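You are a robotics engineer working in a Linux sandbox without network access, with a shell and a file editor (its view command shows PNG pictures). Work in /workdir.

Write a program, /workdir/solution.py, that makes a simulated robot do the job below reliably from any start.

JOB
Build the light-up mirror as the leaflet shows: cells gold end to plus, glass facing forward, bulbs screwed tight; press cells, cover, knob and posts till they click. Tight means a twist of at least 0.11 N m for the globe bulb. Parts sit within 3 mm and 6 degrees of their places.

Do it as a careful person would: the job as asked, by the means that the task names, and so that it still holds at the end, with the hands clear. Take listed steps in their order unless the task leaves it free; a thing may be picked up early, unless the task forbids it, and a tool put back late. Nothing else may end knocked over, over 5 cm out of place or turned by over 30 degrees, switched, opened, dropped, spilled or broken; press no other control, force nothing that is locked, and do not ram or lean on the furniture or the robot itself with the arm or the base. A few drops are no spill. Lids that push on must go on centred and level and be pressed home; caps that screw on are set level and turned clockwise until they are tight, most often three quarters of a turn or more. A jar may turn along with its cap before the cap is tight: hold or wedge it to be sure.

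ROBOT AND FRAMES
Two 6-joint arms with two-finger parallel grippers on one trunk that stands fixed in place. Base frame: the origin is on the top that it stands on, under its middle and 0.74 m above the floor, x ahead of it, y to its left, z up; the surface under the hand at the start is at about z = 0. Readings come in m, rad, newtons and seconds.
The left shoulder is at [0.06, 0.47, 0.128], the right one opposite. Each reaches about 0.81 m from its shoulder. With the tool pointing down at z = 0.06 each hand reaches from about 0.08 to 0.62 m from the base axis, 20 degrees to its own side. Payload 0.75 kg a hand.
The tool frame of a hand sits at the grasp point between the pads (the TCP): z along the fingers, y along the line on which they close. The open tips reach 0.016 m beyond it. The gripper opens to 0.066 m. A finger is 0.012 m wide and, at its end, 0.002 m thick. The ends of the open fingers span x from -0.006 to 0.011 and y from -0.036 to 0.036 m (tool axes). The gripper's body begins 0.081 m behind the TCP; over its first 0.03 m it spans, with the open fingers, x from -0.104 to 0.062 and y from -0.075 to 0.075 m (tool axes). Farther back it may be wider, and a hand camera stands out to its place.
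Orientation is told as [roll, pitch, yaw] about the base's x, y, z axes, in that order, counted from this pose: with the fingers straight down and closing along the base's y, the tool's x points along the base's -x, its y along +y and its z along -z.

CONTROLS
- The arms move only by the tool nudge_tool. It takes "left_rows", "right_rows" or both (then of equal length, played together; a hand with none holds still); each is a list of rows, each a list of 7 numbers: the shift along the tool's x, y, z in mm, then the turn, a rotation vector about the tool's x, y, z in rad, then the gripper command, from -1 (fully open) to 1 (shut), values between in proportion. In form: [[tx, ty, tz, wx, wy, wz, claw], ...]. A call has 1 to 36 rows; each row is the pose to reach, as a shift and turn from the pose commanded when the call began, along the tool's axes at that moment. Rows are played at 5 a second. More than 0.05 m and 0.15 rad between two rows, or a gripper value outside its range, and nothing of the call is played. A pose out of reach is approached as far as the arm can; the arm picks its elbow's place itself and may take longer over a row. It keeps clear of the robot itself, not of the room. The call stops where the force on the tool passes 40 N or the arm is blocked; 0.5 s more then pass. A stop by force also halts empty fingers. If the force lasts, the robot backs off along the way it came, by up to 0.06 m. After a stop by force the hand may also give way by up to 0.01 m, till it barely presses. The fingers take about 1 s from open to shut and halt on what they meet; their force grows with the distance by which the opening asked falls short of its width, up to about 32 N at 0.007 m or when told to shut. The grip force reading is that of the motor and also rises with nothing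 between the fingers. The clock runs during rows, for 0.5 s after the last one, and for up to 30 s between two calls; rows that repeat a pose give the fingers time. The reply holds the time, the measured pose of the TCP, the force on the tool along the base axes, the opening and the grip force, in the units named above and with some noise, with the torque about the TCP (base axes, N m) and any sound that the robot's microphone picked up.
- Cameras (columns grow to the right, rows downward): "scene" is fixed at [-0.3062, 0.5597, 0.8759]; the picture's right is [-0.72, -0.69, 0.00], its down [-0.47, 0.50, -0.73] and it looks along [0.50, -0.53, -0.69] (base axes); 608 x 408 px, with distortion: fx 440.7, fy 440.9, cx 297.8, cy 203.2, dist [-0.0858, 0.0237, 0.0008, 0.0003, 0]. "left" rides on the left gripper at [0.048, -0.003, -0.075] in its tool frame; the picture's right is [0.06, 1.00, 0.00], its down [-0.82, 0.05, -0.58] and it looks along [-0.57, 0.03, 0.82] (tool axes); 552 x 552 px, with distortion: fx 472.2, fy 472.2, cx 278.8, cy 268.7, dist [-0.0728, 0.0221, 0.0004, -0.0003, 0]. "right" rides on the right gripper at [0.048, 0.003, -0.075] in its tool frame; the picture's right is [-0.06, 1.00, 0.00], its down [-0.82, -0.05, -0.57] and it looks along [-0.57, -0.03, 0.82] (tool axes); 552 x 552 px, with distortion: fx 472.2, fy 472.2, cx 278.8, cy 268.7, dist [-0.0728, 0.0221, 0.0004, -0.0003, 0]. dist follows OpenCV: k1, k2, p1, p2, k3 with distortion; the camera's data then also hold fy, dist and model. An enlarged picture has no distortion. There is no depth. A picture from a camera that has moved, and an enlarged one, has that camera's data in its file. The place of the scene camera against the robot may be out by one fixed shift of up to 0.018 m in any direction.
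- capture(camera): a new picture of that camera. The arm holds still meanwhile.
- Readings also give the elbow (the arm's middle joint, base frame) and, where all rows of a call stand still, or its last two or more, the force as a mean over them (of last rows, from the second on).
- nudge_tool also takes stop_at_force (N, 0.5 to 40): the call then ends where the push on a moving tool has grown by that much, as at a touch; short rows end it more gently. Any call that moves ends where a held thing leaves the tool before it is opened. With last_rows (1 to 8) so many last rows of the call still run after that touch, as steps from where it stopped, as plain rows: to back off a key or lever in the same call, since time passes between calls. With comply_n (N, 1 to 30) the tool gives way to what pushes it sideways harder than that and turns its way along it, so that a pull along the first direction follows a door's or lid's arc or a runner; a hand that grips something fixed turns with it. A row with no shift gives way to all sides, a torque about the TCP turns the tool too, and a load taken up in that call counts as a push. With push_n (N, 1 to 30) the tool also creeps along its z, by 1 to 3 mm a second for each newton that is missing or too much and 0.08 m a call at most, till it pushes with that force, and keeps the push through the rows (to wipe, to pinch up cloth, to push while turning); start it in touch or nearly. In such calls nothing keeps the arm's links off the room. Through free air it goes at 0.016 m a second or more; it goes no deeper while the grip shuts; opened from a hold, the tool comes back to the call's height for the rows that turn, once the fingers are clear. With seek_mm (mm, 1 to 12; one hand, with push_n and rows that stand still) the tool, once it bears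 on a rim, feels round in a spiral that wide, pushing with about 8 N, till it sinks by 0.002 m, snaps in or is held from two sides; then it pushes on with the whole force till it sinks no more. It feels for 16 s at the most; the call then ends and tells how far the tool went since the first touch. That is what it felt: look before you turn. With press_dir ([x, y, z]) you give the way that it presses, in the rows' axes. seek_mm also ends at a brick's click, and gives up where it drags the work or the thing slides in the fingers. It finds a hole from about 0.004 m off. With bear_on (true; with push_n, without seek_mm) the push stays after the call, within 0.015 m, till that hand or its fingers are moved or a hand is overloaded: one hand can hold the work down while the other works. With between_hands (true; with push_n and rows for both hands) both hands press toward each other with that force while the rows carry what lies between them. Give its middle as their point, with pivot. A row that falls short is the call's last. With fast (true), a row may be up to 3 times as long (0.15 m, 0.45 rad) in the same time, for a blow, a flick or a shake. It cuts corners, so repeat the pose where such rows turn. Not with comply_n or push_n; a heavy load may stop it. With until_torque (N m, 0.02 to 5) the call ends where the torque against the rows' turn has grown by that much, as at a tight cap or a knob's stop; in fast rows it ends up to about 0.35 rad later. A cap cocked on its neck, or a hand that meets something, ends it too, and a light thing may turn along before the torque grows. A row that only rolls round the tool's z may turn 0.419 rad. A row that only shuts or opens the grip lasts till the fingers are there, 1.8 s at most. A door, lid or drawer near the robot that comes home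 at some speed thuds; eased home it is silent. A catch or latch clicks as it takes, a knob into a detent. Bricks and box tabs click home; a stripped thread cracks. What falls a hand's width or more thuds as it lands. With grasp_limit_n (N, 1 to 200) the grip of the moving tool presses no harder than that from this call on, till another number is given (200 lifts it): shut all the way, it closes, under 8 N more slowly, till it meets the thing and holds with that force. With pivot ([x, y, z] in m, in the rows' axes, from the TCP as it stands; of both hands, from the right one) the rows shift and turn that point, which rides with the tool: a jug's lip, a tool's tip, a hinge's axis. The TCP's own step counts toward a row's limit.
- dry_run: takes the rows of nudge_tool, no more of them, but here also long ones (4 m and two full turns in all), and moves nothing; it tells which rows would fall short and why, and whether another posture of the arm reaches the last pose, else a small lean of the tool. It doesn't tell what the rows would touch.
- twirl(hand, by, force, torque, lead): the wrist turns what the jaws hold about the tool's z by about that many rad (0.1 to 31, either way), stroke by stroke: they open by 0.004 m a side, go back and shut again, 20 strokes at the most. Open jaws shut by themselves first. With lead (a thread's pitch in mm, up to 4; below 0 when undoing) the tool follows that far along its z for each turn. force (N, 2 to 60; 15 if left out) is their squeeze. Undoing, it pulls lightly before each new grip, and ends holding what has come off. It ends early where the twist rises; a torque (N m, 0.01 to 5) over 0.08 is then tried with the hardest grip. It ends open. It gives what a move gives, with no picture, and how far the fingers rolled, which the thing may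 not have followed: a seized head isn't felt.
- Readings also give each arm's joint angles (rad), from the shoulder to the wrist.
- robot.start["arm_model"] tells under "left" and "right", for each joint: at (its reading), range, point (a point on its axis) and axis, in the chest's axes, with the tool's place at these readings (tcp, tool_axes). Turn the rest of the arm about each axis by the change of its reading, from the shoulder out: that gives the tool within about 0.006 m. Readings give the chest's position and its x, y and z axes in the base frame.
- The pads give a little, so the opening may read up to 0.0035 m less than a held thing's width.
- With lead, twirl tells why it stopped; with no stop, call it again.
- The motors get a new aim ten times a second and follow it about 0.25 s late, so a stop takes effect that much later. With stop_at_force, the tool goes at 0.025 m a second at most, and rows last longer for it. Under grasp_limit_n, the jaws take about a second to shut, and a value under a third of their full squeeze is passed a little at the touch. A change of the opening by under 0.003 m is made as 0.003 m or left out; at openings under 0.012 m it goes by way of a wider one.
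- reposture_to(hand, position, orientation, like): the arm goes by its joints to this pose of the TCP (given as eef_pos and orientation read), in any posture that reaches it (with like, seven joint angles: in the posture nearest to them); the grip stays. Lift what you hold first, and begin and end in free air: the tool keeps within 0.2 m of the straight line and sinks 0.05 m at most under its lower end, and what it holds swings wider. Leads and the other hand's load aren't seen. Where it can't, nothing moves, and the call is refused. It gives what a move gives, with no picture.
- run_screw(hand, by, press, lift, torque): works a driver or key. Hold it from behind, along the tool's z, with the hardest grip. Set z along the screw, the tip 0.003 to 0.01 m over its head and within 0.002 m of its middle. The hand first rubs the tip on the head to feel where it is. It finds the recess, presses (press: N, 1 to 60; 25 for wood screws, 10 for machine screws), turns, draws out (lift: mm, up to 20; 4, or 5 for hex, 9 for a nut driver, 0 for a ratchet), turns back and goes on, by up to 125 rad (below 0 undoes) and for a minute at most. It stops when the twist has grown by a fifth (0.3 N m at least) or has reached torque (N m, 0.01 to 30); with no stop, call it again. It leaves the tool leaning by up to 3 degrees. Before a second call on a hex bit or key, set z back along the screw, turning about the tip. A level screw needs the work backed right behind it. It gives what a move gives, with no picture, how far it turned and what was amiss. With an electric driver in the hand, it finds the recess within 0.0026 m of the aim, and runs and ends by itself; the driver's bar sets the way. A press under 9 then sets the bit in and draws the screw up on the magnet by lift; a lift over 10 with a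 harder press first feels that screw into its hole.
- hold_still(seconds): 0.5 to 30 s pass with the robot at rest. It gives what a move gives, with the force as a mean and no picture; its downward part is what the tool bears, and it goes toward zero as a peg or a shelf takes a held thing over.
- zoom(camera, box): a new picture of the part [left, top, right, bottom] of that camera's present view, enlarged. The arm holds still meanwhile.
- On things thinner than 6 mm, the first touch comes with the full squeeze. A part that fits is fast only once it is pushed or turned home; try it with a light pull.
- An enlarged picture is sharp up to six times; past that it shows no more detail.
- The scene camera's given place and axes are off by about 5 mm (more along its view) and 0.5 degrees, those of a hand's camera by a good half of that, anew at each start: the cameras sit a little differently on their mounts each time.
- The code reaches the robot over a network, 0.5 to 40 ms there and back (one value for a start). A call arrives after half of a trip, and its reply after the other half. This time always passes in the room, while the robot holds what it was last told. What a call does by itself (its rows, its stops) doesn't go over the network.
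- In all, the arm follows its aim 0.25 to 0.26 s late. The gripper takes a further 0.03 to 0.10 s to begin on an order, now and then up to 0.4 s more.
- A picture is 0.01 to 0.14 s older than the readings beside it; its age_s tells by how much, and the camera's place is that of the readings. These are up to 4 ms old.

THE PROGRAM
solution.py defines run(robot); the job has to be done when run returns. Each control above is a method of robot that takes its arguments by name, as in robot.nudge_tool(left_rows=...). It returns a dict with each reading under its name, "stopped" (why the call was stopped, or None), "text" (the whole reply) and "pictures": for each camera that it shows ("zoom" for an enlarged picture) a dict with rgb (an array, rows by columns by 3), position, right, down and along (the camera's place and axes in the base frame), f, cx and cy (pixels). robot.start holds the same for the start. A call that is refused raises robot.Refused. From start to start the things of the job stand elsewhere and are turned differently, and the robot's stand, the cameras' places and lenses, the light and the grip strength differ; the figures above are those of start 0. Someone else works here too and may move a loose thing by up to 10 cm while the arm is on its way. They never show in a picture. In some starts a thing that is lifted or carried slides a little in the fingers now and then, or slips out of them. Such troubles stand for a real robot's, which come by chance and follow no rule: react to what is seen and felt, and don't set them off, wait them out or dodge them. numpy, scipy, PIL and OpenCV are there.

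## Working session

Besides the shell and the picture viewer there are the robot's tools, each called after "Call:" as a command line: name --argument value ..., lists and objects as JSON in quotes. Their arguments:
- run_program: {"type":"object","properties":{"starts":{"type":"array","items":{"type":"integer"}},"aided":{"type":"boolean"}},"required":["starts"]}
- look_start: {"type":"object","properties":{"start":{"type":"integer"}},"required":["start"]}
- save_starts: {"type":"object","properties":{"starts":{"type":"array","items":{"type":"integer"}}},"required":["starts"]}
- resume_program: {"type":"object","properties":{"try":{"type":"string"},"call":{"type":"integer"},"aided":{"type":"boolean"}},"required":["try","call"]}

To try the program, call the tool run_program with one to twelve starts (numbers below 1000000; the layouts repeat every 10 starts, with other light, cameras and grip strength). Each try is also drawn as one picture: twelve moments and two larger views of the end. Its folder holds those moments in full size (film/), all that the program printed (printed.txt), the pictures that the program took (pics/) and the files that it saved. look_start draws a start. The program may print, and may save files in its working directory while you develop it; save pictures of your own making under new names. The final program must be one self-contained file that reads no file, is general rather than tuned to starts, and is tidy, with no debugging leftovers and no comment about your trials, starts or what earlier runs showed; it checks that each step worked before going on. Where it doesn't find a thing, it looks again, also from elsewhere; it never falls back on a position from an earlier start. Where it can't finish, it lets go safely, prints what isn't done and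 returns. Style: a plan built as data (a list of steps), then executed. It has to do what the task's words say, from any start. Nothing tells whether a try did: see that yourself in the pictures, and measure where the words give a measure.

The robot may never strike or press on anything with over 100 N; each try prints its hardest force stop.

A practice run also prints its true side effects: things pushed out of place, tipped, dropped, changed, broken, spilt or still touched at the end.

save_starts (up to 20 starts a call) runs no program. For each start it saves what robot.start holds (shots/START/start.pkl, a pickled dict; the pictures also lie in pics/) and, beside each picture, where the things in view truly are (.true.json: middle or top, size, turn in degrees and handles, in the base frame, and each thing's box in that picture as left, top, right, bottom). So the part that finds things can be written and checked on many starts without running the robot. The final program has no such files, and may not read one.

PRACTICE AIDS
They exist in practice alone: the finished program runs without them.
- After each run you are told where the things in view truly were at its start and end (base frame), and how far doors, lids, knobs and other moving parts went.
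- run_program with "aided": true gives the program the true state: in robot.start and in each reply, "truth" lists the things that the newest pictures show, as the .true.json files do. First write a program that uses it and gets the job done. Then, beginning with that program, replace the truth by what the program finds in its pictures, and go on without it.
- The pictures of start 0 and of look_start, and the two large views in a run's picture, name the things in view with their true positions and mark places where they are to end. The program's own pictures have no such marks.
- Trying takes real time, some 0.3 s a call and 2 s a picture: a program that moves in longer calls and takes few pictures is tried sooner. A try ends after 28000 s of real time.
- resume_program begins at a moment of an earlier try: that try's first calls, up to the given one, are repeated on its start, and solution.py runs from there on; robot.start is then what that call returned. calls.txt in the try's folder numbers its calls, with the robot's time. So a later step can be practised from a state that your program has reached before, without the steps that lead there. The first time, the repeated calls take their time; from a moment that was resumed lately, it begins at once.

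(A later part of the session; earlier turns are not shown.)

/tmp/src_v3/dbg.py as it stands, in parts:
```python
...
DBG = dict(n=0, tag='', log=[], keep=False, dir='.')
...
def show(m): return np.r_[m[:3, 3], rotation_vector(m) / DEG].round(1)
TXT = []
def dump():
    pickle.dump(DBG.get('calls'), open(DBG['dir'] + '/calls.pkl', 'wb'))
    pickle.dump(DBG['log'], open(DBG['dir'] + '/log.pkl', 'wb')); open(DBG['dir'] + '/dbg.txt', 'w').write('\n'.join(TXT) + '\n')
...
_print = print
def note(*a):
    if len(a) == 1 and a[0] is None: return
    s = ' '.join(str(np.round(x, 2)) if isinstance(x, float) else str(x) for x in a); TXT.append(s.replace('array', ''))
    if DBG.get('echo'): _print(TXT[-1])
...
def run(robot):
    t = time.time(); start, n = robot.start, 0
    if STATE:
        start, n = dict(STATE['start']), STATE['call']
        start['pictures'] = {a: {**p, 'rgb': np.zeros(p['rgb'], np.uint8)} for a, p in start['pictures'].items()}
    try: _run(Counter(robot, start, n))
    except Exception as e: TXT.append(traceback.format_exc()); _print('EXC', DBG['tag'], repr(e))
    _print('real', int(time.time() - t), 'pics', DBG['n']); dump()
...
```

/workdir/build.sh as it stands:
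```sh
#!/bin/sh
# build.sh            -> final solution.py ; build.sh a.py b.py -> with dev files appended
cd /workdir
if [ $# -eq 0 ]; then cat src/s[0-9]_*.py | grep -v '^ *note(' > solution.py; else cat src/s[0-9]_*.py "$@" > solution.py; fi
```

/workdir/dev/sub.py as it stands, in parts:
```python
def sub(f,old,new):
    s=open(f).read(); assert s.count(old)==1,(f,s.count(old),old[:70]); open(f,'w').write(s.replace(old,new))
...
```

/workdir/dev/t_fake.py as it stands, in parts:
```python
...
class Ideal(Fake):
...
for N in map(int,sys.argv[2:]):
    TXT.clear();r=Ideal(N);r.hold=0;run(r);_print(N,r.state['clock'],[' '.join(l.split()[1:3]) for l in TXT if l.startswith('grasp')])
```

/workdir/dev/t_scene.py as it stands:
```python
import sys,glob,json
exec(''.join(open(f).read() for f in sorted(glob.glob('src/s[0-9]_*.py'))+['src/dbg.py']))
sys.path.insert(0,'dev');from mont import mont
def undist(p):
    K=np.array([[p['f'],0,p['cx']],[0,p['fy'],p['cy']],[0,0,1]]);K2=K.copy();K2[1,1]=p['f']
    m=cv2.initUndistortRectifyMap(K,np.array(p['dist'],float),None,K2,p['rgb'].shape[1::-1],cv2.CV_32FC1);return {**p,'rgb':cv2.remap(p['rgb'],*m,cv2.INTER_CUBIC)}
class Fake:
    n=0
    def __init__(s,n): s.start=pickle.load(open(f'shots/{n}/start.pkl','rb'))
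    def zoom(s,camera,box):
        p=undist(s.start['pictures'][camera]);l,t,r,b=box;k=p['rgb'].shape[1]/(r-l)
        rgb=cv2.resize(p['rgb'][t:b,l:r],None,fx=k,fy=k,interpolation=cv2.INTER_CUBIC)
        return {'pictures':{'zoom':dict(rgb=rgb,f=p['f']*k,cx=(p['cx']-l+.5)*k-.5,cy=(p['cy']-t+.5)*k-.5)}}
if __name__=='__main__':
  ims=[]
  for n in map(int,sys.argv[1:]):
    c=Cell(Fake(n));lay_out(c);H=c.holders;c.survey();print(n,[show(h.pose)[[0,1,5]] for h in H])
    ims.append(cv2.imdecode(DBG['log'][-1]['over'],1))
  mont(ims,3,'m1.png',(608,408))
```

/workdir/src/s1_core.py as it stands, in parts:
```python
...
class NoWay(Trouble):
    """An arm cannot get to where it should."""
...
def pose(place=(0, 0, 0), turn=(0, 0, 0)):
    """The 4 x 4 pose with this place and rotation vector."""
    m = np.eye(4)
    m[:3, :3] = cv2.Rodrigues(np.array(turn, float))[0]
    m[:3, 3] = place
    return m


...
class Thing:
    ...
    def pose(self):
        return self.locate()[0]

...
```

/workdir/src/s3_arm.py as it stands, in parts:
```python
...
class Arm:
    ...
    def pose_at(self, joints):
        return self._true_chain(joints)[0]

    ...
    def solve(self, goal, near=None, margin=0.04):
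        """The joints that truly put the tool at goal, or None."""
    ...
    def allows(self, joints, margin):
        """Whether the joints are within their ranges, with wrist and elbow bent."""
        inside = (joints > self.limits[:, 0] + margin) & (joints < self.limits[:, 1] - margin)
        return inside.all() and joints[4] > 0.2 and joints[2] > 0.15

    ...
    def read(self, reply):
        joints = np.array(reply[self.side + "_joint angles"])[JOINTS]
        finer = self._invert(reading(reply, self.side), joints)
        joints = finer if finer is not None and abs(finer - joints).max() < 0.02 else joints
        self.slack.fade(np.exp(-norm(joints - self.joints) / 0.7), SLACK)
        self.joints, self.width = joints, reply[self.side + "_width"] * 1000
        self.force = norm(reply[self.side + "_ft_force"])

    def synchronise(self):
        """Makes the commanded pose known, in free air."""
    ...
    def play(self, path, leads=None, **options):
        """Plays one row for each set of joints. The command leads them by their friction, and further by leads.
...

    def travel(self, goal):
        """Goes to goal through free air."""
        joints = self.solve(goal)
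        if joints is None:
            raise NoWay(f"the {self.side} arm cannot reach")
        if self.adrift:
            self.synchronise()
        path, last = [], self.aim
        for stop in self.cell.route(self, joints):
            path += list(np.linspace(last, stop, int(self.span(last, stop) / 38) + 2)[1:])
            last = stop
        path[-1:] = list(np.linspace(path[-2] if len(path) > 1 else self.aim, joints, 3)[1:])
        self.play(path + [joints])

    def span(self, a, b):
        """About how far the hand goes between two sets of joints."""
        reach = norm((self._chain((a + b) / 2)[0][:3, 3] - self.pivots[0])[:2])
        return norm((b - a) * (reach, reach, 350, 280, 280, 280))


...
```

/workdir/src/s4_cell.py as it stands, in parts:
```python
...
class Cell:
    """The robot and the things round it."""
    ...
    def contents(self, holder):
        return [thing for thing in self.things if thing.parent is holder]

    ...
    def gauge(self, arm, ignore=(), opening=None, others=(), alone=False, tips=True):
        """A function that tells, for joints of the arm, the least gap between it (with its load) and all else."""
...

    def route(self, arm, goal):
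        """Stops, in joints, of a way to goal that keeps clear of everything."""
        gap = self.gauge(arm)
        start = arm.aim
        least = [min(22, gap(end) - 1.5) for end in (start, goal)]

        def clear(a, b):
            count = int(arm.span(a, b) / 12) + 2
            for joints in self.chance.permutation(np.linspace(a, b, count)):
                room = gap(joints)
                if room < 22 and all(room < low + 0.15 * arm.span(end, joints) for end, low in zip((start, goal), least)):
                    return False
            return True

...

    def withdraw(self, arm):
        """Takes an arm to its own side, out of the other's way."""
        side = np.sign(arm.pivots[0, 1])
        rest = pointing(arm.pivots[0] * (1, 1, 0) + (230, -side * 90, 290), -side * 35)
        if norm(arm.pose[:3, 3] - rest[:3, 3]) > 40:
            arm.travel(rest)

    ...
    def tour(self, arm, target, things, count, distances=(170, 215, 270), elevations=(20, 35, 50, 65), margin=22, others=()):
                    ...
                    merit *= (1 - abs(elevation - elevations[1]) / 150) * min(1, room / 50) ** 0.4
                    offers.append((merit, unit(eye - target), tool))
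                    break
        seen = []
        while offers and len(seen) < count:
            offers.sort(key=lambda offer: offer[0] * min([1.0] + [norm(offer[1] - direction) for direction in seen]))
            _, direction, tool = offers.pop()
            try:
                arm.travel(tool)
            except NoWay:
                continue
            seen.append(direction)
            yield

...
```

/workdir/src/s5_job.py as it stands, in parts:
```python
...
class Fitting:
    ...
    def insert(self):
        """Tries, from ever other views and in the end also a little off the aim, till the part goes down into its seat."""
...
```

```bash
cd /workdir && export OMP_NUM_THREADS=1 OPENBLAS_NUM_THREADS=1 && cat > /tmp/d.py <<'EOF'
src=open('dev/t_fake.py').read().split("DBG['dir']='/tmp'")[0]; exec(src)
_r=Cell.route
def r_(self,arm,goal):
    t=time.time()
    try: return _r(self,arm,goal)
    except NoWay as e:
        g=self.gauge(arm)
        _print(DBG['tag'],e,'t %.1f'%(time.time()-t),[t.name for t in self.contents(arm)],'start',show(arm.pose_at(arm.aim)),arm.aim,'%.1f'%g(arm.aim),'goal',show(arm.pose_at(goal)),goal,'%.1f'%g(goal))
        _print('   line',np.array([g(j) for j in np.linspace(arm.aim,goal,21)]).round(0), traceback.extract_stack()[-3].name)
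        pickle.dump(0,open('/tmp/x','wb'))
        raise
Cell.route=r_
DBG['dir']='/tmp';ERR=float(sys.argv[1])
for N in map(int,sys.argv[2:]):
    TXT.clear();r=Ideal(N);r.hold=0;run(r)
EOF
timeout 550 python /tmp/d.py 1 10 17 2>&1 | cut -c1-330 | head -50
```

```text
16magnifier the left arm has no free way t 2.0 ['magnifier'] start [ 169.5  259.5  106.1 -125.7 -113.2  -16.6] [ 1.18 -0.13  2.21  0.03  1.36 -0.51] 15.7 goal [141.5 -92.  120.1 178.5  -0.   23.5] [ 1.51  0.87  0.64 -0.11  1.68 -1.72] 20.0
   line [ 16.   7.   6.   4.  -4. -18. -25. -24. -22. -20. -20. -19. -18. -12.  -5.  -2.  -2.   6.  13.  14.  20.] insert
magnifier: the left arm has no free way
16magnifier the left arm has no free way t 2.9 ['magnifier'] start [ 169.5  259.5  106.1 -125.7 -113.2  -16.6] [ 1.18 -0.13  2.21  0.03  1.36 -0.51] 15.7 goal [141.5 -92.  120.1 178.5  -0.   23.5] [ 1.51  0.87  0.64 -0.11  1.68 -1.72] 20.0
   line [ 16.   7.   6.   4.  -4. -18. -25. -24. -22. -20. -20. -19. -18. -12.  -5.  -2.  -2.   6.  13.  14.  20.] insert
magnifier: the left arm has no free way
16magnifier the left arm has no free way t 2.3 ['magnifier'] start [ 169.5  259.5  106.1 -125.7 -113.2  -16.6] [ 1.18 -0.13  2.21  0.03  1.36 -0.51] 15.7 goal [141.5 -92.  120.1 178.5  -0.   23.5] [ 1.51  0.87  0.64 -0.11  1.68 -1.72] 20.0
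   line [ 16.   7.   6.   4.  -4. -18. -25. -24. -22. -20. -20. -19. -18. -12.  -5.  -2.  -2.   6.  13.  14.  20.] insert
magnifier: the left arm has no free way
16magnifier the left arm has no free way t 2.5 ['magnifier'] start [ 169.5  259.5  106.1 -125.7 -113.2  -16.6] [ 1.18 -0.13  2.21  0.03  1.36 -0.51] 15.7 goal [141.5 -92.  120.1 178.5  -0.   23.5] [ 1.51  0.87  0.64 -0.11  1.68 -1.72] 20.0
   line [ 16.   7.   6.   4.  -4. -18. -25. -24. -22. -20. -20. -19. -18. -12.  -5.  -2.  -2.   6.  13.  14.  20.] insert
magnifier: the left arm has no free way
16magnifier the left arm has no free way t 2.6 ['magnifier'] start [ 169.5  259.5  106.1 -125.7 -113.2  -16.6] [ 1.18 -0.13  2.21  0.03  1.36 -0.51] 15.7 goal [141.5 -92.  120.1 178.5  -0.   23.5] [ 1.51  0.87  0.64 -0.11  1.68 -1.72] 20.0
   line [ 16.   7.   6.   4.  -4. -18. -25. -24. -22. -20. -20. -19. -18. -12.  -5.  -2.  -2.   6.  13.  14.  20.] insert
magnifier: the left arm has no free way
16magnifier the left arm has no free way t 2.5 ['magnifier'] start [ 169.5  259.5  106.1 -125.7 -113.2  -16.6] [ 1.18 -0.13  2.21  0.03  1.36 -0.51] 15.7 goal [141.5 -92.  120.1 178.5  -0.   23.5] [ 1.51  0.87  0.64 -0.11  1.68 -1.72] 20.0
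   line [ 16.   7.   6.   4.  -4. -18. -25. -24. -22. -20. -20. -19. -18. -12.  -5.  -2.  -2.   6.  13.  14.  20.] insert
magnifier: the left arm has no free way
16magnifier the left arm has no free way t 2.5 ['magnifier'] start [ 169.5  259.5  106.1 -125.7 -113.2  -16.6] [ 1.18 -0.13  2.21  0.03  1.36 -0.51] 15.7 goal [141.5 -92.  120.1 178.5  -0.   23.5] [ 1.51  0.87  0.64 -0.11  1.68 -1.72] 20.0
   line [ 16.   7.   6.   4.  -4. -18. -25. -24. -22. -20. -20. -19. -18. -12.  -5.  -2.  -2.   6.  13.  14.  20.] insert
magnifier: the left arm has no free way
giving up: the magnifier cannot be fitted
not done: set magnifier
real 43 pics 0
7rail the left arm has no free way t 1.1 ['rail'] start [ 181.8  202.3   66.     6.3 -179.9   -0. ] [ 1.14 -0.08  2.24 -0.09  0.99  1.25] 12.2 goal [221.   -2.5 208.2 127.3 127.3  -0. ] [ 1.24  0.51  0.9  -0.09  1.75 -0.29] 26.8
   line [ 12.  -1.   4.   2. -10.  -7.  -9.  -5.  -3. -14. -10.  -3.  -2.  -2.   1.   5.   4.  10.  16.  22.  27.] insert
rail: the left arm has no free way
7rail the left arm has no free way t 1.0 ['rail'] start [ 181.8  202.3   66.     6.3 -179.9   -0. ] [ 1.14 -0.08  2.24 -0.09  0.99  1.25] 12.2 goal [221.   -2.5 208.2 127.3 127.3  -0. ] [ 1.24  0.51  0.9  -0.09  1.75 -0.29] 26.8
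   line [ 12.  -1.   4.   2. -10.  -7.  -9.  -5.  -3. -14. -10.  -3.  -2.  -2.   1.   5.   4.  10.  16.  22.  27.] insert
rail: the left arm has no free way
7rail the left arm has no free way t 1.1 ['rail'] start [ 181.8  202.3   66.     6.3 -179.9   -0. ] [ 1.14 -0.08  2.24 -0.09  0.99  1.25] 12.2 goal [221.   -2.5 208.2 127.3 127.3  -0. ] [ 1.24  0.51  0.9  -0.09  1.75 -0.29] 26.8
   line [ 12.  -1.   4.   2. -10.  -7.  -9.  -5.  -3. -14. -10.  -3.  -2.  -2.   1.   5.   4.  10.  16.  22.  27.] insert
rail: the left arm has no free way
7rail the left arm has no free way t 1.3 ['rail'] start [ 181.8  202.3   66.     6.3 -179.9   -0. ] [ 1.14 -0.08  2.24 -0.09  0.99  1.25] 12.2 goal [221.   -2.5 208.2 127.3 127.3  -0. ] [ 1.24  0.51  0.9  -0.09  1.75 -0.29] 26.8
   line [ 12.  -1.   4.   2. -10.  -7.  -9.  -5.  -3. -14. -10.  -3.  -2.  -2.   1.   5.   4.  10.  16.  22.  27.] insert
rail: the left arm has no free way
7rail the left arm has no free way t 1.1 ['rail'] start [ 181.8  202.3   66.     6.3 -179.9   -0. ] [ 1.14 -0.08  2.24 -0.09  0.99  1.25] 12.2 goal [221.   -2.5 208.2 127.3 127.3  -0. ] [ 1.24  0.51  0.9  -0.09  1.75 -0.29] 26.8
   line [ 12.  -1.   4.   2. -10.  -7.  -9.  -5.  -3. -14. -10.  -3.  -2.  -2.   1.   5.   4.  10.  16.  22.  27.] insert
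rail: the left arm has no free way
7rail the left arm has no free way t 1.1 ['rail'] start [ 181.8  202.3   66.     6.3 -179.9   -0. ] [ 1.14 -0.08  2.24 -0.09  0.99  1.25] 12.2 goal [221.   -2.5 208.2 127.3 127.3  -0. ] [ 1.24  0.51  0.9  -0.09  1.75 -0.29] 26.8
   line [ 12.  -1.   4.   2. -10.  -7.  -9.  -5.  -3. -14. -10.  -3.  -2.  -2.   1.   5.   4.  10.  16.  22.  27.] insert
rail: the left arm has no free way
7rail the left arm has no free way t 0.9 ['rail'] start [ 181.8  202.3   66.     6.3 -179.9   -0. ] [ 1.14 -0.08  2.24 -0.09  0.99  1.25] 12.2 goal [221.   -2.5 208.2 127.3 127.3  -0. ] [ 1.24  0.51  0.9  -0.09  1.75 -0.29] 26.8
   line [ 12.  -1.   4.   2. -10.  -7.  -9.  -5.  -3. -14. -10.  -3.  -2.  -2.   1.   5.   4.  10.  16.  22.  27.] insert
rail: the left arm has no free way
giving up: the rail cannot be fitted
not done: set rail, set bulb, screw bulb, set bulb, screw bulb, set bulb, screw bulb, set bulb, screw bulb, set magnifier
real 22 pics 0
```

```bash
cd /workdir && export OMP_NUM_THREADS=1 OPENBLAS_NUM_THREADS=1 && cat dev/sub.py && cat > /tmp/e.py <<'EOF'
import sys; sys.path.insert(0,'dev')
from sub import *
between(c,'    def route(self, arm, goal):','    def withdraw(self, arm):','''    def route(self, arm, goal, margin):
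        """Stops, in joints, of a way to goal that keeps that margin from everything, except near its ends; or None."""
        gap = self.gauge(arm)
        start = arm.aim
        least = [min(margin, gap(end) - 1.5) for end in (start, goal)]

        def clear(a, b):
            count = int(arm.span(a, b) / (margin / 2)) + 2
            for joints in self.chance.permutation(np.linspace(a, b, count)):
                needed = min(low + margin * arm.span(end, joints) / 150 for end, low in zip((start, goal), least))
                if gap(joints) < min(margin, needed):
                    return False
            return True

        def exits(end):
            """Joints, above and nearer to the shoulder, that can be reached straight from end."""
            m = arm.pose_at(end)
            inward = (arm.pivots[0] - m[:3, 3]) * (1, 1, 0)
            shifts = [Z * up + inward * share for up in (15, 45, 90, 140, 200) for share in (0, 0.12, 0.3)]
            found = [arm.solve(pose(shift) @ m, end) for shift in shifts]
            return [end] + [joints for joints in found if joints is not None and clear(end, joints)]

        if gap(goal) < -3:
            return None
        if clear(start, goal):
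            return [goal]
        ups, downs = exits(start), exits(goal)
        ways = [[up, down] for up in ups for down in downs]
        for scatter in (0.1, 0.2, 0.3, 0.4, 0.5):
            for way in sorted(ways, key=lambda w: sum(map(arm.span, [start, *w], [*w, goal]))):
                if all(map(clear, way, way[1:])):
                    return [*way, goal]
            ways = []
            for _ in range(80):
                up, down = self.chance.choice(ups), self.chance.choice(downs)
                between = up + (down - up) * self.chance.uniform(0, 1, 6) + self.chance.normal(0, scatter, 6) * (1, 1, 1, 0, 1, 0)
                ways += [[up, between, down]] if arm.allows(between, 0.05) else []
        return None

''')
between(a,'    def travel(self, goal):','    def span(self, a, b):','''    def travel(self, goal, margins=(22, 15, 9)):
        """Goes to goal through free air, the slower the less room there is."""
        joints = self.solve(goal)
        if joints is None:
            raise NoWay(f"the {self.side} arm cannot reach")
        if self.adrift:
            self.synchronise()
        margin, stops = next(((m, stops) for m in margins if (stops := self.cell.route(self, joints, m))), (0, None))
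        if not stops:
            raise NoWay(f"the {self.side} arm has no free way")
        note(f"narrow way {margin}" if margin < 22 else None)
        path, last = [], self.aim
        for stop in stops:
            path += list(np.linspace(last, stop, int(self.span(last, stop) / (2 * margin - 6)) + 2)[1:])
            last = stop
        path[-1:] = list(np.linspace(path[-2] if len(path) > 1 else self.aim, joints, 3)[1:])
        self.play(path + [joints])

''')
sub(c,"                arm.travel(tool)\n","                arm.travel(tool, (22,))\n")
EOF
python /tmp/e.py && sed -i "s/if l.startswith('grasp')\])/if l.startswith(('grasp','narrow'))])/" dev/t_fake.py && timeout 570 python dev/t_fake.py 1 10 17 11 15 19 2>&1 | cut -c1-330 | head -50
```

```text
def sub(f,old,new):
    s=open(f).read(); assert s.count(old)==1,(f,s.count(old),old[:70]); open(f,'w').write(s.replace(old,new))
def between(f,start,end,new):
    s=open(f).read(); assert s.count(start)==1,(f,s.count(start),start); i=s.index(start); e=s.index(end,i); open(f,'w').write(s[:i]+new+s[e:])
c,a,j,k,kit=['/workdir/src/'+n for n in('s4_cell.py','s3_arm.py','s5_job.py','s1_core.py','s2_kit.py')]
the mirror is built
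real 28 pics 0
10 942.4 ['right 0/0', 'right 0/0', 'right 0/0', 'right 0/0', 'left 18/18', 'left 0/0', 'left 10/10', 'left 0/0', 'right 26/26', 'right 10/10', 'right 0/0', 'right 0/0', 'left 15/15', 'way 15']
the mirror is built
real 29 pics 0
17 933.4 ['right 0/0', 'right 0/0', 'right 0/0', 'right 0/0', 'left 18/18', 'left 0/0', 'left 10/10', 'left 0/0', 'right 26/26', 'right 10/10', 'right 0/0', 'right 0/0', 'left 15/15', 'way 15']
the mirror is built
real 29 pics 0
11 949.7 ['right 0/0', 'right 0/0', 'right 0/0', 'right 0/0', 'left 18/18', 'left 0/0', 'left 10/10', 'left 0/0', 'right 26/26', 'right 10/10', 'right 0/0', 'right 0/0', 'left 15/15', 'way 15']
the mirror is built
real 32 pics 0
15 933.7 ['right 0/0', 'right 0/0', 'right 0/0', 'right 0/0', 'left 18/18', 'left 0/0', 'left 10/10', 'left 0/0', 'right 26/26', 'right 10/10', 'right 0/0', 'right 0/0', 'left 15/15', 'way 15']
the mirror is built
real 31 pics 0
19 937.7 ['right 0/0', 'right 0/0', 'right 0/0', 'right 0/0', 'left 18/18', 'left 0/0', 'left 10/10', 'left 0/0', 'right 26/26', 'right 10/10', 'right 0/0', 'right 0/0', 'left 15/15', 'way 15']
```

```bash
cd /workdir && export OMP_NUM_THREADS=1 OPENBLAS_NUM_THREADS=1 && cp -r src /tmp/src_v4 && sh build.sh src/dbg.py && python -c "import ast;ast.parse(open('solution.py').read())"
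```

```text
(no output)
```

Call:
run_program --starts '[50,51,52,53,54,55,56,57,58,59]'

```text
start 50: the program ran to its end; ended at 2013 s after 1102 calls; force stops 0; side effects: none; picture: runs/027_start50/film.png
truly, at the start (base frame, m): mirror panel middle [0.176, 0.325, 0.066], turned -6.0 degrees; bulb rail middle [0.163, 0.202, 0.04], turned -6.0 degrees; round magnifier middle [0.17, 0.264, 0.055], turned -6.0 degrees; blue cell middle [0.153, -0.197, 0.031], turned -90.0 degrees; blue cell middle [0.153, -0.283, 0.031], turned -90.0 degrees; battery cover middle [0.079, -0.205, 0.033], turned -90.0 degrees; dimmer knob middle [0.079, -0.295, 0.031], turned -90.0 degrees; grooved post middle [0.085, 0.272, 0.084], turned -96.0 degrees; grooved post middle [0.254, 0.255, 0.084], turned -96.0 degrees; globe bulb middle [0.212, -0.2, 0.035], turned -90.0 degrees; globe bulb middle [0.212, -0.28, 0.035], turned -90.0 degrees; globe bulb middle [0.272, -0.2, 0.035], turned -90.0 degrees; globe bulb middle [0.272, -0.28, 0.035], turned -90.0 degrees; frame holder middle [0.17, 0.264, 0.012], turned -96.0 degrees; bulb holder middle [0.167, -0.24, 0.014], turned -90.0 degrees
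truly, at the end (base frame, m): mirror panel middle [0.222, -0.002, 0.09], turned -90.0 degrees; bulb rail middle [0.221, -0.001, 0.166], turned -90.0 degrees; round magnifier middle [0.145, -0.093, 0.055], turned -90.0 degrees; battery cover middle [0.151, 0.061, 0.035], turned -90.0 degrees; dimmer knob middle [0.146, -0.031, 0.039], turned -90.0 degrees; grooved post middle [0.221, 0.099, 0.084], turned -91.0 degrees; grooved post middle [0.221, -0.101, 0.084], turned -90.0 degrees; globe bulb middle [0.222, 0.092, 0.194], turned -91.0 degrees; globe bulb middle [0.221, 0.03, 0.194], turned -89.0 degrees; globe bulb middle [0.221, -0.032, 0.194], turned -90.0 degrees; globe bulb middle [0.22, -0.094, 0.194], turned -62.0 degrees; frame holder middle [0.169, 0.266, 0.012], turned -96.0 degrees; bulb holder middle [0.162, -0.245, 0.014], turned -91.0 degrees; mirror leaflet middle [0.434, 0.016, 0.133], turned -93.0 degrees
the mirror is built
real 3642 pics 224

start 51: the program ran to its end; ended at 1862 s after 986 calls; force stops 0; side effects: none; picture: runs/027_start51/film.png
truly, at the start (base frame, m): mirror panel middle [0.161, 0.341, 0.066], turned 13.0 degrees; bulb rail middle [0.189, 0.22, 0.04], turned 13.0 degrees; round magnifier middle [0.175, 0.28, 0.055], turned 13.0 degrees; blue cell middle [0.158, -0.219, 0.031], turned -92.0 degrees; blue cell middle [0.154, -0.305, 0.031], turned -92.0 degrees; battery cover middle [0.083, -0.223, 0.033], turned -92.0 degrees; dimmer knob middle [0.079, -0.313, 0.031], turned -92.0 degrees; grooved post middle [0.092, 0.261, 0.084], turned -77.0 degrees; grooved post middle [0.258, 0.299, 0.084], turned -77.0 degrees; globe bulb middle [0.216, -0.224, 0.035], turned -92.0 degrees;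 globe bulb middle [0.213, -0.304, 0.035], turned -92.0 degrees; globe bulb middle [0.276, -0.227, 0.035], turned -92.0 degrees; globe bulb middle [0.273, -0.307, 0.035], turned -92.0 degrees; frame holder middle [0.175, 0.28, 0.012], turned -77.0 degrees; bulb holder middle [0.169, -0.262, 0.014], turned -92.0 degrees
truly, at the end (base frame, m): mirror panel middle [0.221, -0.002, 0.09], turned -90.0 degrees; bulb rail middle [0.221, -0.001, 0.166], turned -90.0 degrees; round magnifier middle [0.145, -0.093, 0.055], turned -90.0 degrees; battery cover middle [0.151, 0.061, 0.035], turned -90.0 degrees; dimmer knob middle [0.146, -0.031, 0.039], turned -91.0 degrees; grooved post middle [0.221, 0.099, 0.084], turned -90.0 degrees; grooved post middle [0.221, -0.101, 0.084], turned -90.0 degrees; globe bulb middle [0.221, 0.092, 0.194], turned -90.0 degrees; globe bulb middle [0.221, 0.03, 0.194], turned -90.0 degrees; globe bulb middle [0.221, -0.032, 0.194], turned -90.0 degrees; globe bulb middle [0.22, -0.094, 0.194], turned -61.0 degrees; frame holder middle [0.174, 0.282, 0.012], turned -77.0 degrees; bulb holder middle [0.166, -0.266, 0.014], turned -94.0 degrees
the mirror is built
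real 3314 pics 205

start 52: the program ran to its end; ended at 1889 s after 1010 calls; force stops 0; side effects: none; picture: runs/027_start52/film.png
truly, at the start (base frame, m): mirror panel middle [0.184, 0.314, 0.066], turned -6.0 degrees; bulb rail middle [0.171, 0.19, 0.04], turned -6.0 degrees; round magnifier middle [0.177, 0.252, 0.055], turned -6.0 degrees; blue cell middle [0.166, -0.229, 0.031], turned -90.0 degrees; blue cell middle [0.165, -0.315, 0.031], turned -90.0 degrees; battery cover middle [0.091, -0.237, 0.033], turned -90.0 degrees; dimmer knob middle [0.091, -0.327, 0.031], turned -90.0 degrees; grooved post middle [0.093, 0.261, 0.084], turned -96.0 degrees; grooved post middle [0.262, 0.243, 0.084], turned -96.0 degrees; globe bulb middle [0.224, -0.232, 0.035], turned -90.0 degrees; globe bulb middle [0.224, -0.312, 0.035], turned -90.0 degrees; globe bulb middle [0.284, -0.233, 0.035], turned -90.0 degrees; globe bulb middle [0.284, -0.313, 0.035], turned -90.0 degrees; frame holder middle [0.177, 0.252, 0.012], turned -96.0 degrees; bulb holder middle [0.179, -0.272, 0.014], turned -90.0 degrees
truly, at the end (base frame, m): mirror panel middle [0.221, -0.002, 0.09], turned -90.0 degrees; bulb rail middle [0.221, -0.002, 0.166], turned -90.0 degrees; round magnifier middle [0.145, -0.093, 0.055], turned -90.0 degrees; battery cover middle [0.151, 0.061, 0.035], turned -90.0 degrees; dimmer knob middle [0.146, -0.031, 0.039], turned -90.0 degrees; grooved post middle [0.221, 0.099, 0.084], turned -90.0 degrees; grooved post middle [0.22, -0.101, 0.084], turned -90.0 degrees; globe bulb middle [0.222, 0.091, 0.194], turned -61.0 degrees; globe bulb middle [0.221, 0.029, 0.194], turned -60.0 degrees; globe bulb middle [0.221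, -0.033, 0.194], turned -60.0 degrees; globe bulb middle [0.22, -0.095, 0.194], turned -61.0 degrees; bulb holder middle [0.177, -0.275, 0.014], turned -91.0 degrees; frame holder middle [0.177, 0.252, 0.012], turned -96.0 degrees
the mirror is built
real 3420 pics 216

start 53: the program ran to its end; ended at 1909 s after 1014 calls; force stops 0; side effects: none; picture: runs/027_start53/film.png
truly, at the start (base frame, m): mirror panel middle [0.147, 0.311, 0.066], turned 2.0 degrees; bulb rail middle [0.15, 0.187, 0.04], turned 2.0 degrees; round magnifier middle [0.149, 0.249, 0.055], turned 2.0 degrees; blue cell middle [0.163, -0.211, 0.031], turned -96.0 degrees; blue cell middle [0.154, -0.297, 0.031], turned -96.0 degrees; battery cover middle [0.088, -0.212, 0.033], turned -96.0 degrees; dimmer knob middle [0.079, -0.301, 0.031], turned -96.0 degrees; grooved post middle [0.064, 0.246, 0.084], turned -88.0 degrees; grooved post middle [0.234, 0.251, 0.084], turned -88.0 degrees; globe bulb middle [0.221, -0.22, 0.035], turned -96.0 degrees; globe bulb middle [0.212, -0.3, 0.035], turned -96.0 degrees; globe bulb middle [0.28, -0.226, 0.035], turned -96.0 degrees; globe bulb middle [0.272, -0.306, 0.035], turned -96.0 degrees; bulb holder middle [0.172, -0.255, 0.014], turned -96.0 degrees; frame holder middle [0.149, 0.249, 0.012], turned -88.0 degrees; purple pyjama shorts middle [0.21, -0.861, 0.033], its own corners (two of the hem, then the upper outer ends) [[0.159, -0.853, 0.001], [0.166, -0.972, 0.001], [0.274, -0.985, 0.005], [0.3, -0.835, 0.003]], the middle of its top edge [0.229, -0.94, 0.001], 18% lying open
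truly, at the end (base frame, m): mirror panel middle [0.222, -0.001, 0.09], turned -90.0 degrees; bulb rail middle [0.222, 0.0, 0.166], turned -90.0 degrees; round magnifier middle [0.146, -0.092, 0.055], turned -90.0 degrees; battery cover middle [0.152, 0.062, 0.035], turned -90.0 degrees; dimmer knob middle [0.146, -0.03, 0.039], turned -90.0 degrees; grooved post middle [0.222, 0.1, 0.084], turned -90.0 degrees; grooved post middle [0.221, -0.1, 0.084], turned -89.0 degrees; globe bulb middle [0.222, 0.093, 0.194], turned -90.0 degrees; globe bulb middle [0.222, 0.031, 0.194], turned -90.0 degrees; globe bulb middle [0.221, -0.031, 0.194], turned -90.0 degrees; globe bulb middle [0.221, -0.093, 0.194], turned -61.0 degrees; bulb holder middle [0.17, -0.258, 0.014], turned -97.0 degrees; frame holder middle [0.149, 0.25, 0.012], turned -88.0 degrees
the mirror is built
real 3410 pics 213

start 54: the program ran to its end; ended at 1868 s after 1001 calls; force stops 0; side effects: none; picture: runs/027_start54/film.png
truly, at the start (base frame, m): mirror panel middle [0.146, 0.301, 0.066], turned -4.0 degrees; bulb rail middle [0.137, 0.177, 0.04], turned -4.0 degrees; round magnifier middle [0.141, 0.239, 0.055], turned -4.0 degrees; blue cell middle [0.169, -0.218, 0.031], turned -95.0 degrees; blue cell middle [0.162, -0.303, 0.031], turned -95.0 degrees; battery cover middle [0.094, -0.219, 0.033], turned -95.0 degrees; dimmer knob middle [0.087, -0.309, 0.031], turned -95.0 degrees; grooved post middle [0.057, 0.245, 0.084], turned -94.0 degrees; grooved post middle [0.226, 0.233, 0.084], turned -94.0 degrees; globe bulb middle [0.227, -0.225, 0.035], turned -95.0 degrees; globe bulb middle [0.22, -0.305, 0.035], turned -95.0 degrees; globe bulb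 middle [0.287, -0.23, 0.035], turned -95.0 degrees; globe bulb middle [0.28, -0.31, 0.035], turned -95.0 degrees; bulb holder middle [0.179, -0.262, 0.014], turned -95.0 degrees; frame holder middle [0.141, 0.239, 0.012], turned -94.0 degrees; mirror leaflet middle [0.435, -0.001, 0.133], turned -90.0 degrees
truly, at the end (base frame, m): mirror panel middle [0.221, -0.001, 0.09], turned -90.0 degrees; bulb rail middle [0.221, 0.0, 0.166], turned -90.0 degrees; round magnifier middle [0.146, -0.092, 0.055], turned -90.0 degrees; battery cover middle [0.151, 0.062, 0.035], turned -90.0 degrees; dimmer knob middle [0.146, -0.03, 0.039], turned -90.0 degrees; grooved post middle [0.221, 0.1, 0.084], turned -90.0 degrees; grooved post middle [0.222, -0.1, 0.084], turned -90.0 degrees; globe bulb middle [0.222, 0.093, 0.194], turned -90.0 degrees; globe bulb middle [0.221, 0.031, 0.194], turned -89.0 degrees; globe bulb middle [0.221, -0.031, 0.194], turned -90.0 degrees; globe bulb middle [0.221, -0.093, 0.194], turned -61.0 degrees; bulb holder middle [0.175, -0.266, 0.014], turned -96.0 degrees; frame holder middle [0.141, 0.239, 0.012], turned -94.0 degrees
the mirror is built
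real 3340 pics 211

start 55: the program ran to its end; ended at 1818 s after 985 calls; force stops 0; side effects: none; picture: runs/027_start55/film.png
truly, at the start (base frame, m): mirror panel middle [0.155, 0.338, 0.066], turned 16.0 degrees; bulb rail middle [0.189, 0.219, 0.04], turned 16.0 degrees; round magnifier middle [0.172, 0.278, 0.055], turned 16.0 degrees; blue cell middle [0.16, -0.224, 0.031], turned -86.0 degrees; blue cell middle [0.166, -0.31, 0.031], turned -86.0 degrees; battery cover middle [0.086, -0.238, 0.033], turned -86.0 degrees; dimmer knob middle [0.093, -0.327, 0.031], turned -86.0 degrees; grooved post middle [0.09, 0.255, 0.084], turned -74.0 degrees; grooved post middle [0.254, 0.302, 0.084], turned -74.0 degrees; globe bulb middle [0.219, -0.222, 0.035], turned -86.0 degrees; globe bulb middle [0.225, -0.302, 0.035], turned -86.0 degrees; globe bulb middle [0.278, -0.218, 0.035], turned -86.0 degrees; globe bulb middle [0.284, -0.298, 0.035], turned -86.0 degrees; mirror leaflet middle [0.439, -0.005, 0.133], turned -90.0 degrees; mirror plinth middle [0.176, 0.0, 0.021], turned -90.0 degrees; frame holder middle [0.172, 0.278, 0.012], turned -74.0 degrees
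truly, at the end (base frame, m): mirror panel middle [0.22, -0.002, 0.09], turned -90.0 degrees; bulb rail middle [0.221, -0.002, 0.166], turned -91.0 degrees; round magnifier middle [0.145, -0.093, 0.055], turned -90.0 degrees; battery cover middle [0.151, 0.061, 0.035], turned -90.0 degrees; dimmer knob middle [0.146, -0.031, 0.039], turned -59.0 degrees; grooved post middle [0.221, 0.099, 0.084], turned -91.0 degrees; grooved post middle [0.22, -0.101, 0.084], turned -90.0 degrees; globe bulb middle [0.222, 0.091, 0.194], turned -91.0 degrees; globe bulb middle [0.221, 0.029, 0.194], turned -61.0 degrees; globe bulb middle [0.22, -0.033, 0.194], turned -61.0 degrees; globe bulb middle [0.22, -0.095, 0.194], turned -61.0 degrees; frame holder middle [0.171, 0.279, 0.012], turned -74.0 degrees; bulb holder middle [0.172, -0.271, 0.014], turned -87.0 degrees
the mirror is built
real 3156 pics 204

start 56: the program ran to its end; ended at 1899 s after 1007 calls; force stops 0; side effects: none; picture: runs/027_start56/film.png
truly, at the start (base frame, m): mirror panel middle [0.148, 0.334, 0.066], turned 20.0 degrees; bulb rail middle [0.189, 0.217, 0.04], turned 20.0 degrees; round magnifier middle [0.168, 0.275, 0.055], turned 20.0 degrees; blue cell middle [0.168, -0.198, 0.031], turned -94.0 degrees; blue cell middle [0.162, -0.284, 0.031], turned -94.0 degrees; battery cover middle [0.093, -0.201, 0.033], turned -94.0 degrees; dimmer knob middle [0.087, -0.291, 0.031], turned -94.0 degrees; grooved post middle [0.088, 0.247, 0.084], turned -70.0 degrees; grooved post middle [0.248, 0.304, 0.084], turned -70.0 degrees; globe bulb middle [0.226, -0.205, 0.035], turned -94.0 degrees; globe bulb middle [0.22, -0.285, 0.035], turned -94.0 degrees; globe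 bulb middle [0.286, -0.209, 0.035], turned -94.0 degrees; globe bulb middle [0.28, -0.289, 0.035], turned -94.0 degrees; bulb holder middle [0.178, -0.242, 0.014], turned -94.0 degrees; frame holder middle [0.168, 0.275, 0.012], turned -70.0 degrees; mirror leaflet middle [0.446, 0.006, 0.133], turned -90.0 degrees
truly, at the end (base frame, m): mirror panel middle [0.22, -0.002, 0.09], turned -90.0 degrees; bulb rail middle [0.221, -0.002, 0.166], turned -90.0 degrees; round magnifier middle [0.146, -0.093, 0.055], turned -90.0 degrees; battery cover middle [0.151, 0.061, 0.035], turned -90.0 degrees; dimmer knob middle [0.146, -0.031, 0.039], turned -91.0 degrees; grooved post middle [0.221, 0.099, 0.084], turned -90.0 degrees; grooved post middle [0.221, -0.101, 0.084], turned -90.0 degrees; globe bulb middle [0.222, 0.091, 0.194], turned -61.0 degrees; globe bulb middle [0.221, 0.029, 0.194], turned -90.0 degrees; globe bulb middle [0.221, -0.033, 0.194], turned -90.0 degrees; globe bulb middle [0.22, -0.095, 0.194], turned -62.0 degrees; frame holder middle [0.168, 0.277, 0.012], turned -70.0 degrees; bulb holder middle [0.173, -0.246, 0.014], turned -95.0 degrees
the mirror is built
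real 3350 pics 209

start 57: the program ran to its end; ended at 1827 s after 988 calls; force stops 0; side effects: none; picture: runs/027_start57/film.png
truly, at the start (base frame, m): mirror panel middle [0.17, 0.326, 0.066], turned 4.0 degrees; bulb rail middle [0.18, 0.202, 0.04], turned 4.0 degrees; round magnifier middle [0.175, 0.264, 0.055], turned 4.0 degrees; blue cell middle [0.165, -0.209, 0.031], turned -96.0 degrees; blue cell middle [0.156, -0.295, 0.031], turned -96.0 degrees; battery cover middle [0.09, -0.21, 0.033], turned -96.0 degrees; dimmer knob middle [0.081, -0.299, 0.031], turned -96.0 degrees; grooved post middle [0.09, 0.257, 0.084], turned -86.0 degrees; grooved post middle [0.26, 0.27, 0.084], turned -86.0 degrees; globe bulb middle [0.223, -0.218, 0.035], turned -96.0 degrees; globe bulb middle [0.215, -0.298, 0.035], turned -96.0 degrees; globe bulb middle [0.283, -0.225, 0.035], turned -96.0 degrees; globe bulb middle [0.274, -0.304, 0.035], turned -96.0 degrees; mirror leaflet middle [0.443, 0.014, 0.133], turned -88.0 degrees; mirror plinth middle [0.176, 0.0, 0.021], turned -90.0 degrees; bulb holder middle [0.174, -0.254, 0.014], turned -96.0 degrees
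truly, at the end (base frame, m): mirror panel middle [0.221, -0.001, 0.09], turned -90.0 degrees; bulb rail middle [0.221, -0.001, 0.166], turned -90.0 degrees; round magnifier middle [0.146, -0.092, 0.055], turned -89.0 degrees; battery cover middle [0.151, 0.062, 0.035], turned -90.0 degrees; dimmer knob middle [0.146, -0.03, 0.039], turned -90.0 degrees; grooved post middle [0.221, 0.1, 0.084], turned -90.0 degrees; grooved post middle [0.221, -0.1, 0.084], turned -90.0 degrees; globe bulb middle [0.221, 0.092, 0.194], turned -91.0 degrees; globe bulb middle [0.221, 0.03, 0.194], turned -90.0 degrees; globe bulb middle [0.221, -0.032, 0.194], turned -89.0 degrees; globe bulb middle [0.22, -0.094, 0.194], turned -62.0 degrees; frame holder middle [0.174, 0.266, 0.012], turned -85.0 degrees; bulb holder middle [0.17, -0.257, 0.014], turned -97.0 degrees; mirror leaflet middle [0.443, 0.014, 0.133], turned -88.0 degrees
the mirror is built
real 3215 pics 203

start 58: the program ran to its end; ended at 1972 s after 1041 calls; force stops 0; side effects: none; picture: runs/027_start58/film.png
truly, at the start (base frame, m): mirror panel middle [0.183, 0.333, 0.066], turned -2.0 degrees; bulb rail middle [0.178, 0.209, 0.04], turned -2.0 degrees; round magnifier middle [0.18, 0.271, 0.055], turned -2.0 degrees; blue cell middle [0.163, -0.231, 0.031], turned -89.0 degrees; blue cell middle [0.165, -0.317, 0.031], turned -89.0 degrees; battery cover middle [0.089, -0.24, 0.033], turned -89.0 degrees; dimmer knob middle [0.091, -0.33, 0.031], turned -89.0 degrees; grooved post middle [0.095, 0.274, 0.084], turned -92.0 degrees; grooved post middle [0.265, 0.268, 0.084], turned -92.0 degrees; globe bulb middle [0.222, -0.232, 0.035], turned -89.0 degrees; globe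 bulb middle [0.224, -0.312, 0.035], turned -89.0 degrees; globe bulb middle [0.282, -0.231, 0.035], turned -89.0 degrees; globe bulb middle [0.284, -0.311, 0.035], turned -89.0 degrees; frame holder middle [0.18, 0.271, 0.012], turned -92.0 degrees; bulb holder middle [0.178, -0.273, 0.014], turned -89.0 degrees
truly, at the end (base frame, m): mirror panel middle [0.221, -0.002, 0.09], turned -90.0 degrees; bulb rail middle [0.221, -0.002, 0.166], turned -90.0 degrees; round magnifier middle [0.145, -0.093, 0.055], turned -90.0 degrees; battery cover middle [0.151, 0.061, 0.035], turned -90.0 degrees; dimmer knob middle [0.146, -0.031, 0.039], turned -58.0 degrees; grooved post middle [0.221, 0.099, 0.084], turned -90.0 degrees; grooved post middle [0.221, -0.101, 0.084], turned -90.0 degrees; globe bulb middle [0.222, 0.091, 0.194], turned -90.0 degrees; globe bulb middle [0.221, 0.029, 0.194], turned -61.0 degrees; globe bulb middle [0.221, -0.033, 0.194], turned -90.0 degrees; globe bulb middle [0.22, -0.095, 0.194], turned -60.0 degrees; bulb holder middle [0.175, -0.276, 0.014], turned -89.0 degrees; frame holder middle [0.18, 0.272, 0.012], turned -92.0 degrees; mirror leaflet middle [0.436, 0.007, 0.133], turned -91.0 degrees
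magnifier: the fingers missed it
magnifier: the fingers missed it
the mirror is built
real 3405 pics 209

start 59: the program ran to its end; ended at 1921 s after 1013 calls; force stops 0; side effects: none; picture: runs/027_start59/film.png
truly, at the start (base frame, m): mirror panel middle [0.158, 0.306, 0.066], turned -7.0 degrees; bulb rail middle [0.143, 0.183, 0.04], turned -7.0 degrees; round magnifier middle [0.151, 0.244, 0.055], turned -7.0 degrees; blue cell middle [0.168, -0.224, 0.031], turned -90.0 degrees; blue cell middle [0.168, -0.31, 0.031], turned -90.0 degrees; battery cover middle [0.094, -0.231, 0.033], turned -90.0 degrees; dimmer knob middle [0.093, -0.321, 0.031], turned -90.0 degrees; grooved post middle [0.066, 0.254, 0.084], turned -97.0 degrees; grooved post middle [0.235, 0.234, 0.084], turned -97.0 degrees; globe bulb middle [0.227, -0.227, 0.035], turned -90.0 degrees; globe bulb middle [0.226, -0.307, 0.035], turned -90.0 degrees; globe bulb middle [0.287, -0.228, 0.035], turned -90.0 degrees; globe bulb middle [0.286, -0.308, 0.035], turned -90.0 degrees; bulb holder middle [0.181, -0.267, 0.014], turned -90.0 degrees; mirror leaflet middle [0.434, 0.005, 0.133], turned -90.0 degrees; frame holder middle [0.151, 0.244, 0.012], turned -97.0 degrees
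truly, at the end (base frame, m): mirror panel middle [0.221, -0.002, 0.09], turned -90.0 degrees; bulb rail middle [0.221, -0.001, 0.166], turned -90.0 degrees; round magnifier middle [0.145, -0.093, 0.055], turned -90.0 degrees; battery cover middle [0.151, 0.061, 0.035], turned -90.0 degrees; dimmer knob middle [0.145, -0.031, 0.039], turned -90.0 degrees; grooved post middle [0.221, 0.099, 0.084], turned -90.0 degrees; grooved post middle [0.22, -0.101, 0.084], turned -90.0 degrees; globe bulb middle [0.221, 0.092, 0.194], turned -91.0 degrees; globe bulb middle [0.221, 0.03, 0.194], turned -60.0 degrees; globe bulb middle [0.22, -0.032, 0.194], turned -147.0 degrees; globe bulb middle [0.22, -0.094, 0.194], turned -62.0 degrees; bulb holder middle [0.178, -0.27, 0.014], turned -91.0 degrees; frame holder middle [0.151, 0.246, 0.012], turned -97.0 degrees; mirror leaflet middle [0.434, 0.005, 0.133], turned -90.0 degrees
the mirror is built
real 3394 pics 206
```

```bash
cd /workdir; cat dev/txt.sh; awk '/^== 16/{f=1} f' runs/027_start58/dbg.txt | grep -v steady | cut -c1-210 | head -70
```

```text
#!/bin/sh
# txt.sh RUN [from-pattern] : dbg text without picture lines
f=$(ls -d /workdir/runs/$1* | head -1)/dbg.txt
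sed -n "/${2:-==}/,\$p" $f | grep -v '^  #' | grep -v '^  File\|^    [ a-zA-Z~^]\|^Traceback' | sed 's/  */ /g' | cut -c1-${3:-150}
== 16 magnifier set call 944 1791.3
grasp left 15/15 3.23 66 [ -4.5  -0.   65.1 178.5  -0.   23.5] [-30. -92.   6.   0.   0.   0.]
  #191 l  plinth:739/0.98/0.99 frame :337/1.00/1.00 cover:691/0.94/1.00 post:572/0.89/1.00 magnif:386/0.79/0.98
  #192 l  plinth:252/1.00/1.00 frame :429/1.00/1.00 magnif:572/0.92/0.92
fetch miss [-0.2   0.1   0.84]
at grasp [ 0.3  -0.26 -0.6 ]
Traceback (most recent call last):
  File "solution.py", line 1537, in attempt
    self.bring()
    ~~~~~~~~~~^^
  File "solution.py", line 1555, in bring
    self.fetch(way)
    ~~~~~~~~~~^^^^^
  File "solution.py", line 1697, in fetch
    self.take()
    ~~~~~~~~~^^
  File "solution.py", line 1691, in take
    raise Trouble("the fingers missed it")
<run_path>.Trouble: the fingers missed it

PRINT magnifier: the fingers missed it
== 16 magnifier set call 961 1825.4
  #193 l  plinth:381/0.99/0.81 frame :959/0.98/0.99 cover:140/0.88/1.00 post:703/0.95/1.00 rail:42/0.91/1.00 magnif:250/0.90/0.99
grasp left 15/15 3.25 66 [ -4.5   0.   65.1 178.5  -0.   23.5] [-30. -92.   6.   0.   0.   0.]
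  #194 l  plinth:737/0.96/1.00 frame :339/1.00/1.00 cover:659/0.97/1.00 post:543/0.88/1.00 magnif:394/0.87/0.97
  #195 l  plinth:253/1.00/1.00 frame :429/1.00/1.00 magnif:575/0.90/0.91
fetch miss [-0.09  0.77 -0.11]
at grasp [0.46 1.61 0.16]
Traceback (most recent call last):
  File "solution.py", line 1537, in attempt
    self.bring()
    ~~~~~~~~~~^^
  File "solution.py", line 1555, in bring
    self.fetch(way)
    ~~~~~~~~~~^^^^^
  File "solution.py", line 1697, in fetch
    self.take()
    ~~~~~~~~~^^
  File "solution.py", line 1691, in take
    raise Trouble("the fingers missed it")
<run_path>.Trouble: the fingers missed it

PRINT magnifier: the fingers missed it
== 16 magnifier set call 980 1858.7
  #196 l  plinth:376/0.96/0.81 frame :955/0.97/1.00 cover:132/0.89/1.00 post:702/0.95/1.00 rail:34/1.00/1.00! magnif:243/0.92/0.98
grasp left 15/15 3.25 66 [ -4.5   0.   65.1 178.5  -0.   23.5] [-30. -92.   6.   0.   0.   0.]
  #197 l  plinth:739/0.97/1.00 frame :339/1.00/1.00 cover:664/0.92/1.00 post:542/0.90/1.00 magnif:392/0.84/0.98
  #198 l  plinth:252/1.00/1.00 frame :422/1.00/1.00 magnif:572/0.93/0.93
fetch miss [-0.43 -0.18 -0.56]
at grasp [-0.74  0.49  2.  ]
  #199 l  plinth:928/0.62/1.00 frame :289/1.00/1.00 cover:346/0.89/1.00 post:203/0.84/1.00 magnif:899/0.90/0.50
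held 51.2 [ 1.2  0.5  1.6  0.3  0.2 -0. ]
narrow way 15
  #200 l  plinth:385/0.89/1.00 bulb t:383/1.00/1.00 knob:296/0.88/0.50 magnif:884/0.98/0.59
held 51.2 [ 1.1  0.5  2.3  0.3  0.6 -0.1]
  #201 s  plinth:486/0.96/1.00 bulb t:856/0.42/0.53 cover:54/0.89/1.00 knob:120/0.92/0.19 bulb:92/0.95/0.97 bulb:123/0.98/0.65 bulb:92/0.98/1.00 bulb:39/0.85/0.99! rail:130/0.98/1.00 magnif:20/0.31/1.00!
  #202 r  plinth:1391/0.92/0.99 bulb t:151/1.00/1.00 post:1819/0.99/1.00 rail:241/1.00/1.00 magnif:520/0.98/1.00
held 51.2 [ 1.4  0.3  0.2  0.2 -0.2 -0.1]
  #203 r  plinth:773/0.98/0.99 post:2175/1.00/1.00 magnif:1034/0.99/1.00
  #204 r  plinth:1339/0.86/0.94 bulb t:556/1.00/0.75 frame :488/0.98/0.97 cover:427/0.75/0.39 knob:215/0.99/0.51 post:1472/0.96/1.00 post:75/0.90/1.00 magnif:473/0.93/1.00
held 51.2 [ 1.   0.2  0.   0.2  0.3 -0. ]
  #205 r  plinth:1501/0.92/0.93 frame :252/0.34/0.99! cover:875/0.79/0.39 knob:538/0.93/0.44 post:224/1.00/1.00 magnif:1037/0.95/1.00
  #206 r  plinth:1529/0.93/0.97 frame :102/0.39/1.00! cover:847/0.80/0.48 knob:548/0.95/0.45 post:43/1.00/1.00 magnif:1039/0.97/1.00
hover [-0.18  0.33 25.77]
  down [-0.07  0.25 20.69] -0.01 []
  down [-0.11  0.23 16.52] 1.02 []
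  down [ 0.17  0.22 11.23] 1.41 []
  down [-0.08  0.72  0.36] 2.18 []
  #207 r  plinth:1221/0.88/0.99 bulb t:551/1.00/0.80 frame :401/0.85/0.97 cover:331/0.80/0.37 knob:192/0.96/0.53 post:1457/0.97/1.00 magnif:281/0.98/1.00
held 51.2 [ 0.9  0.2  0.2  0.1  0.5 -0.2]
```

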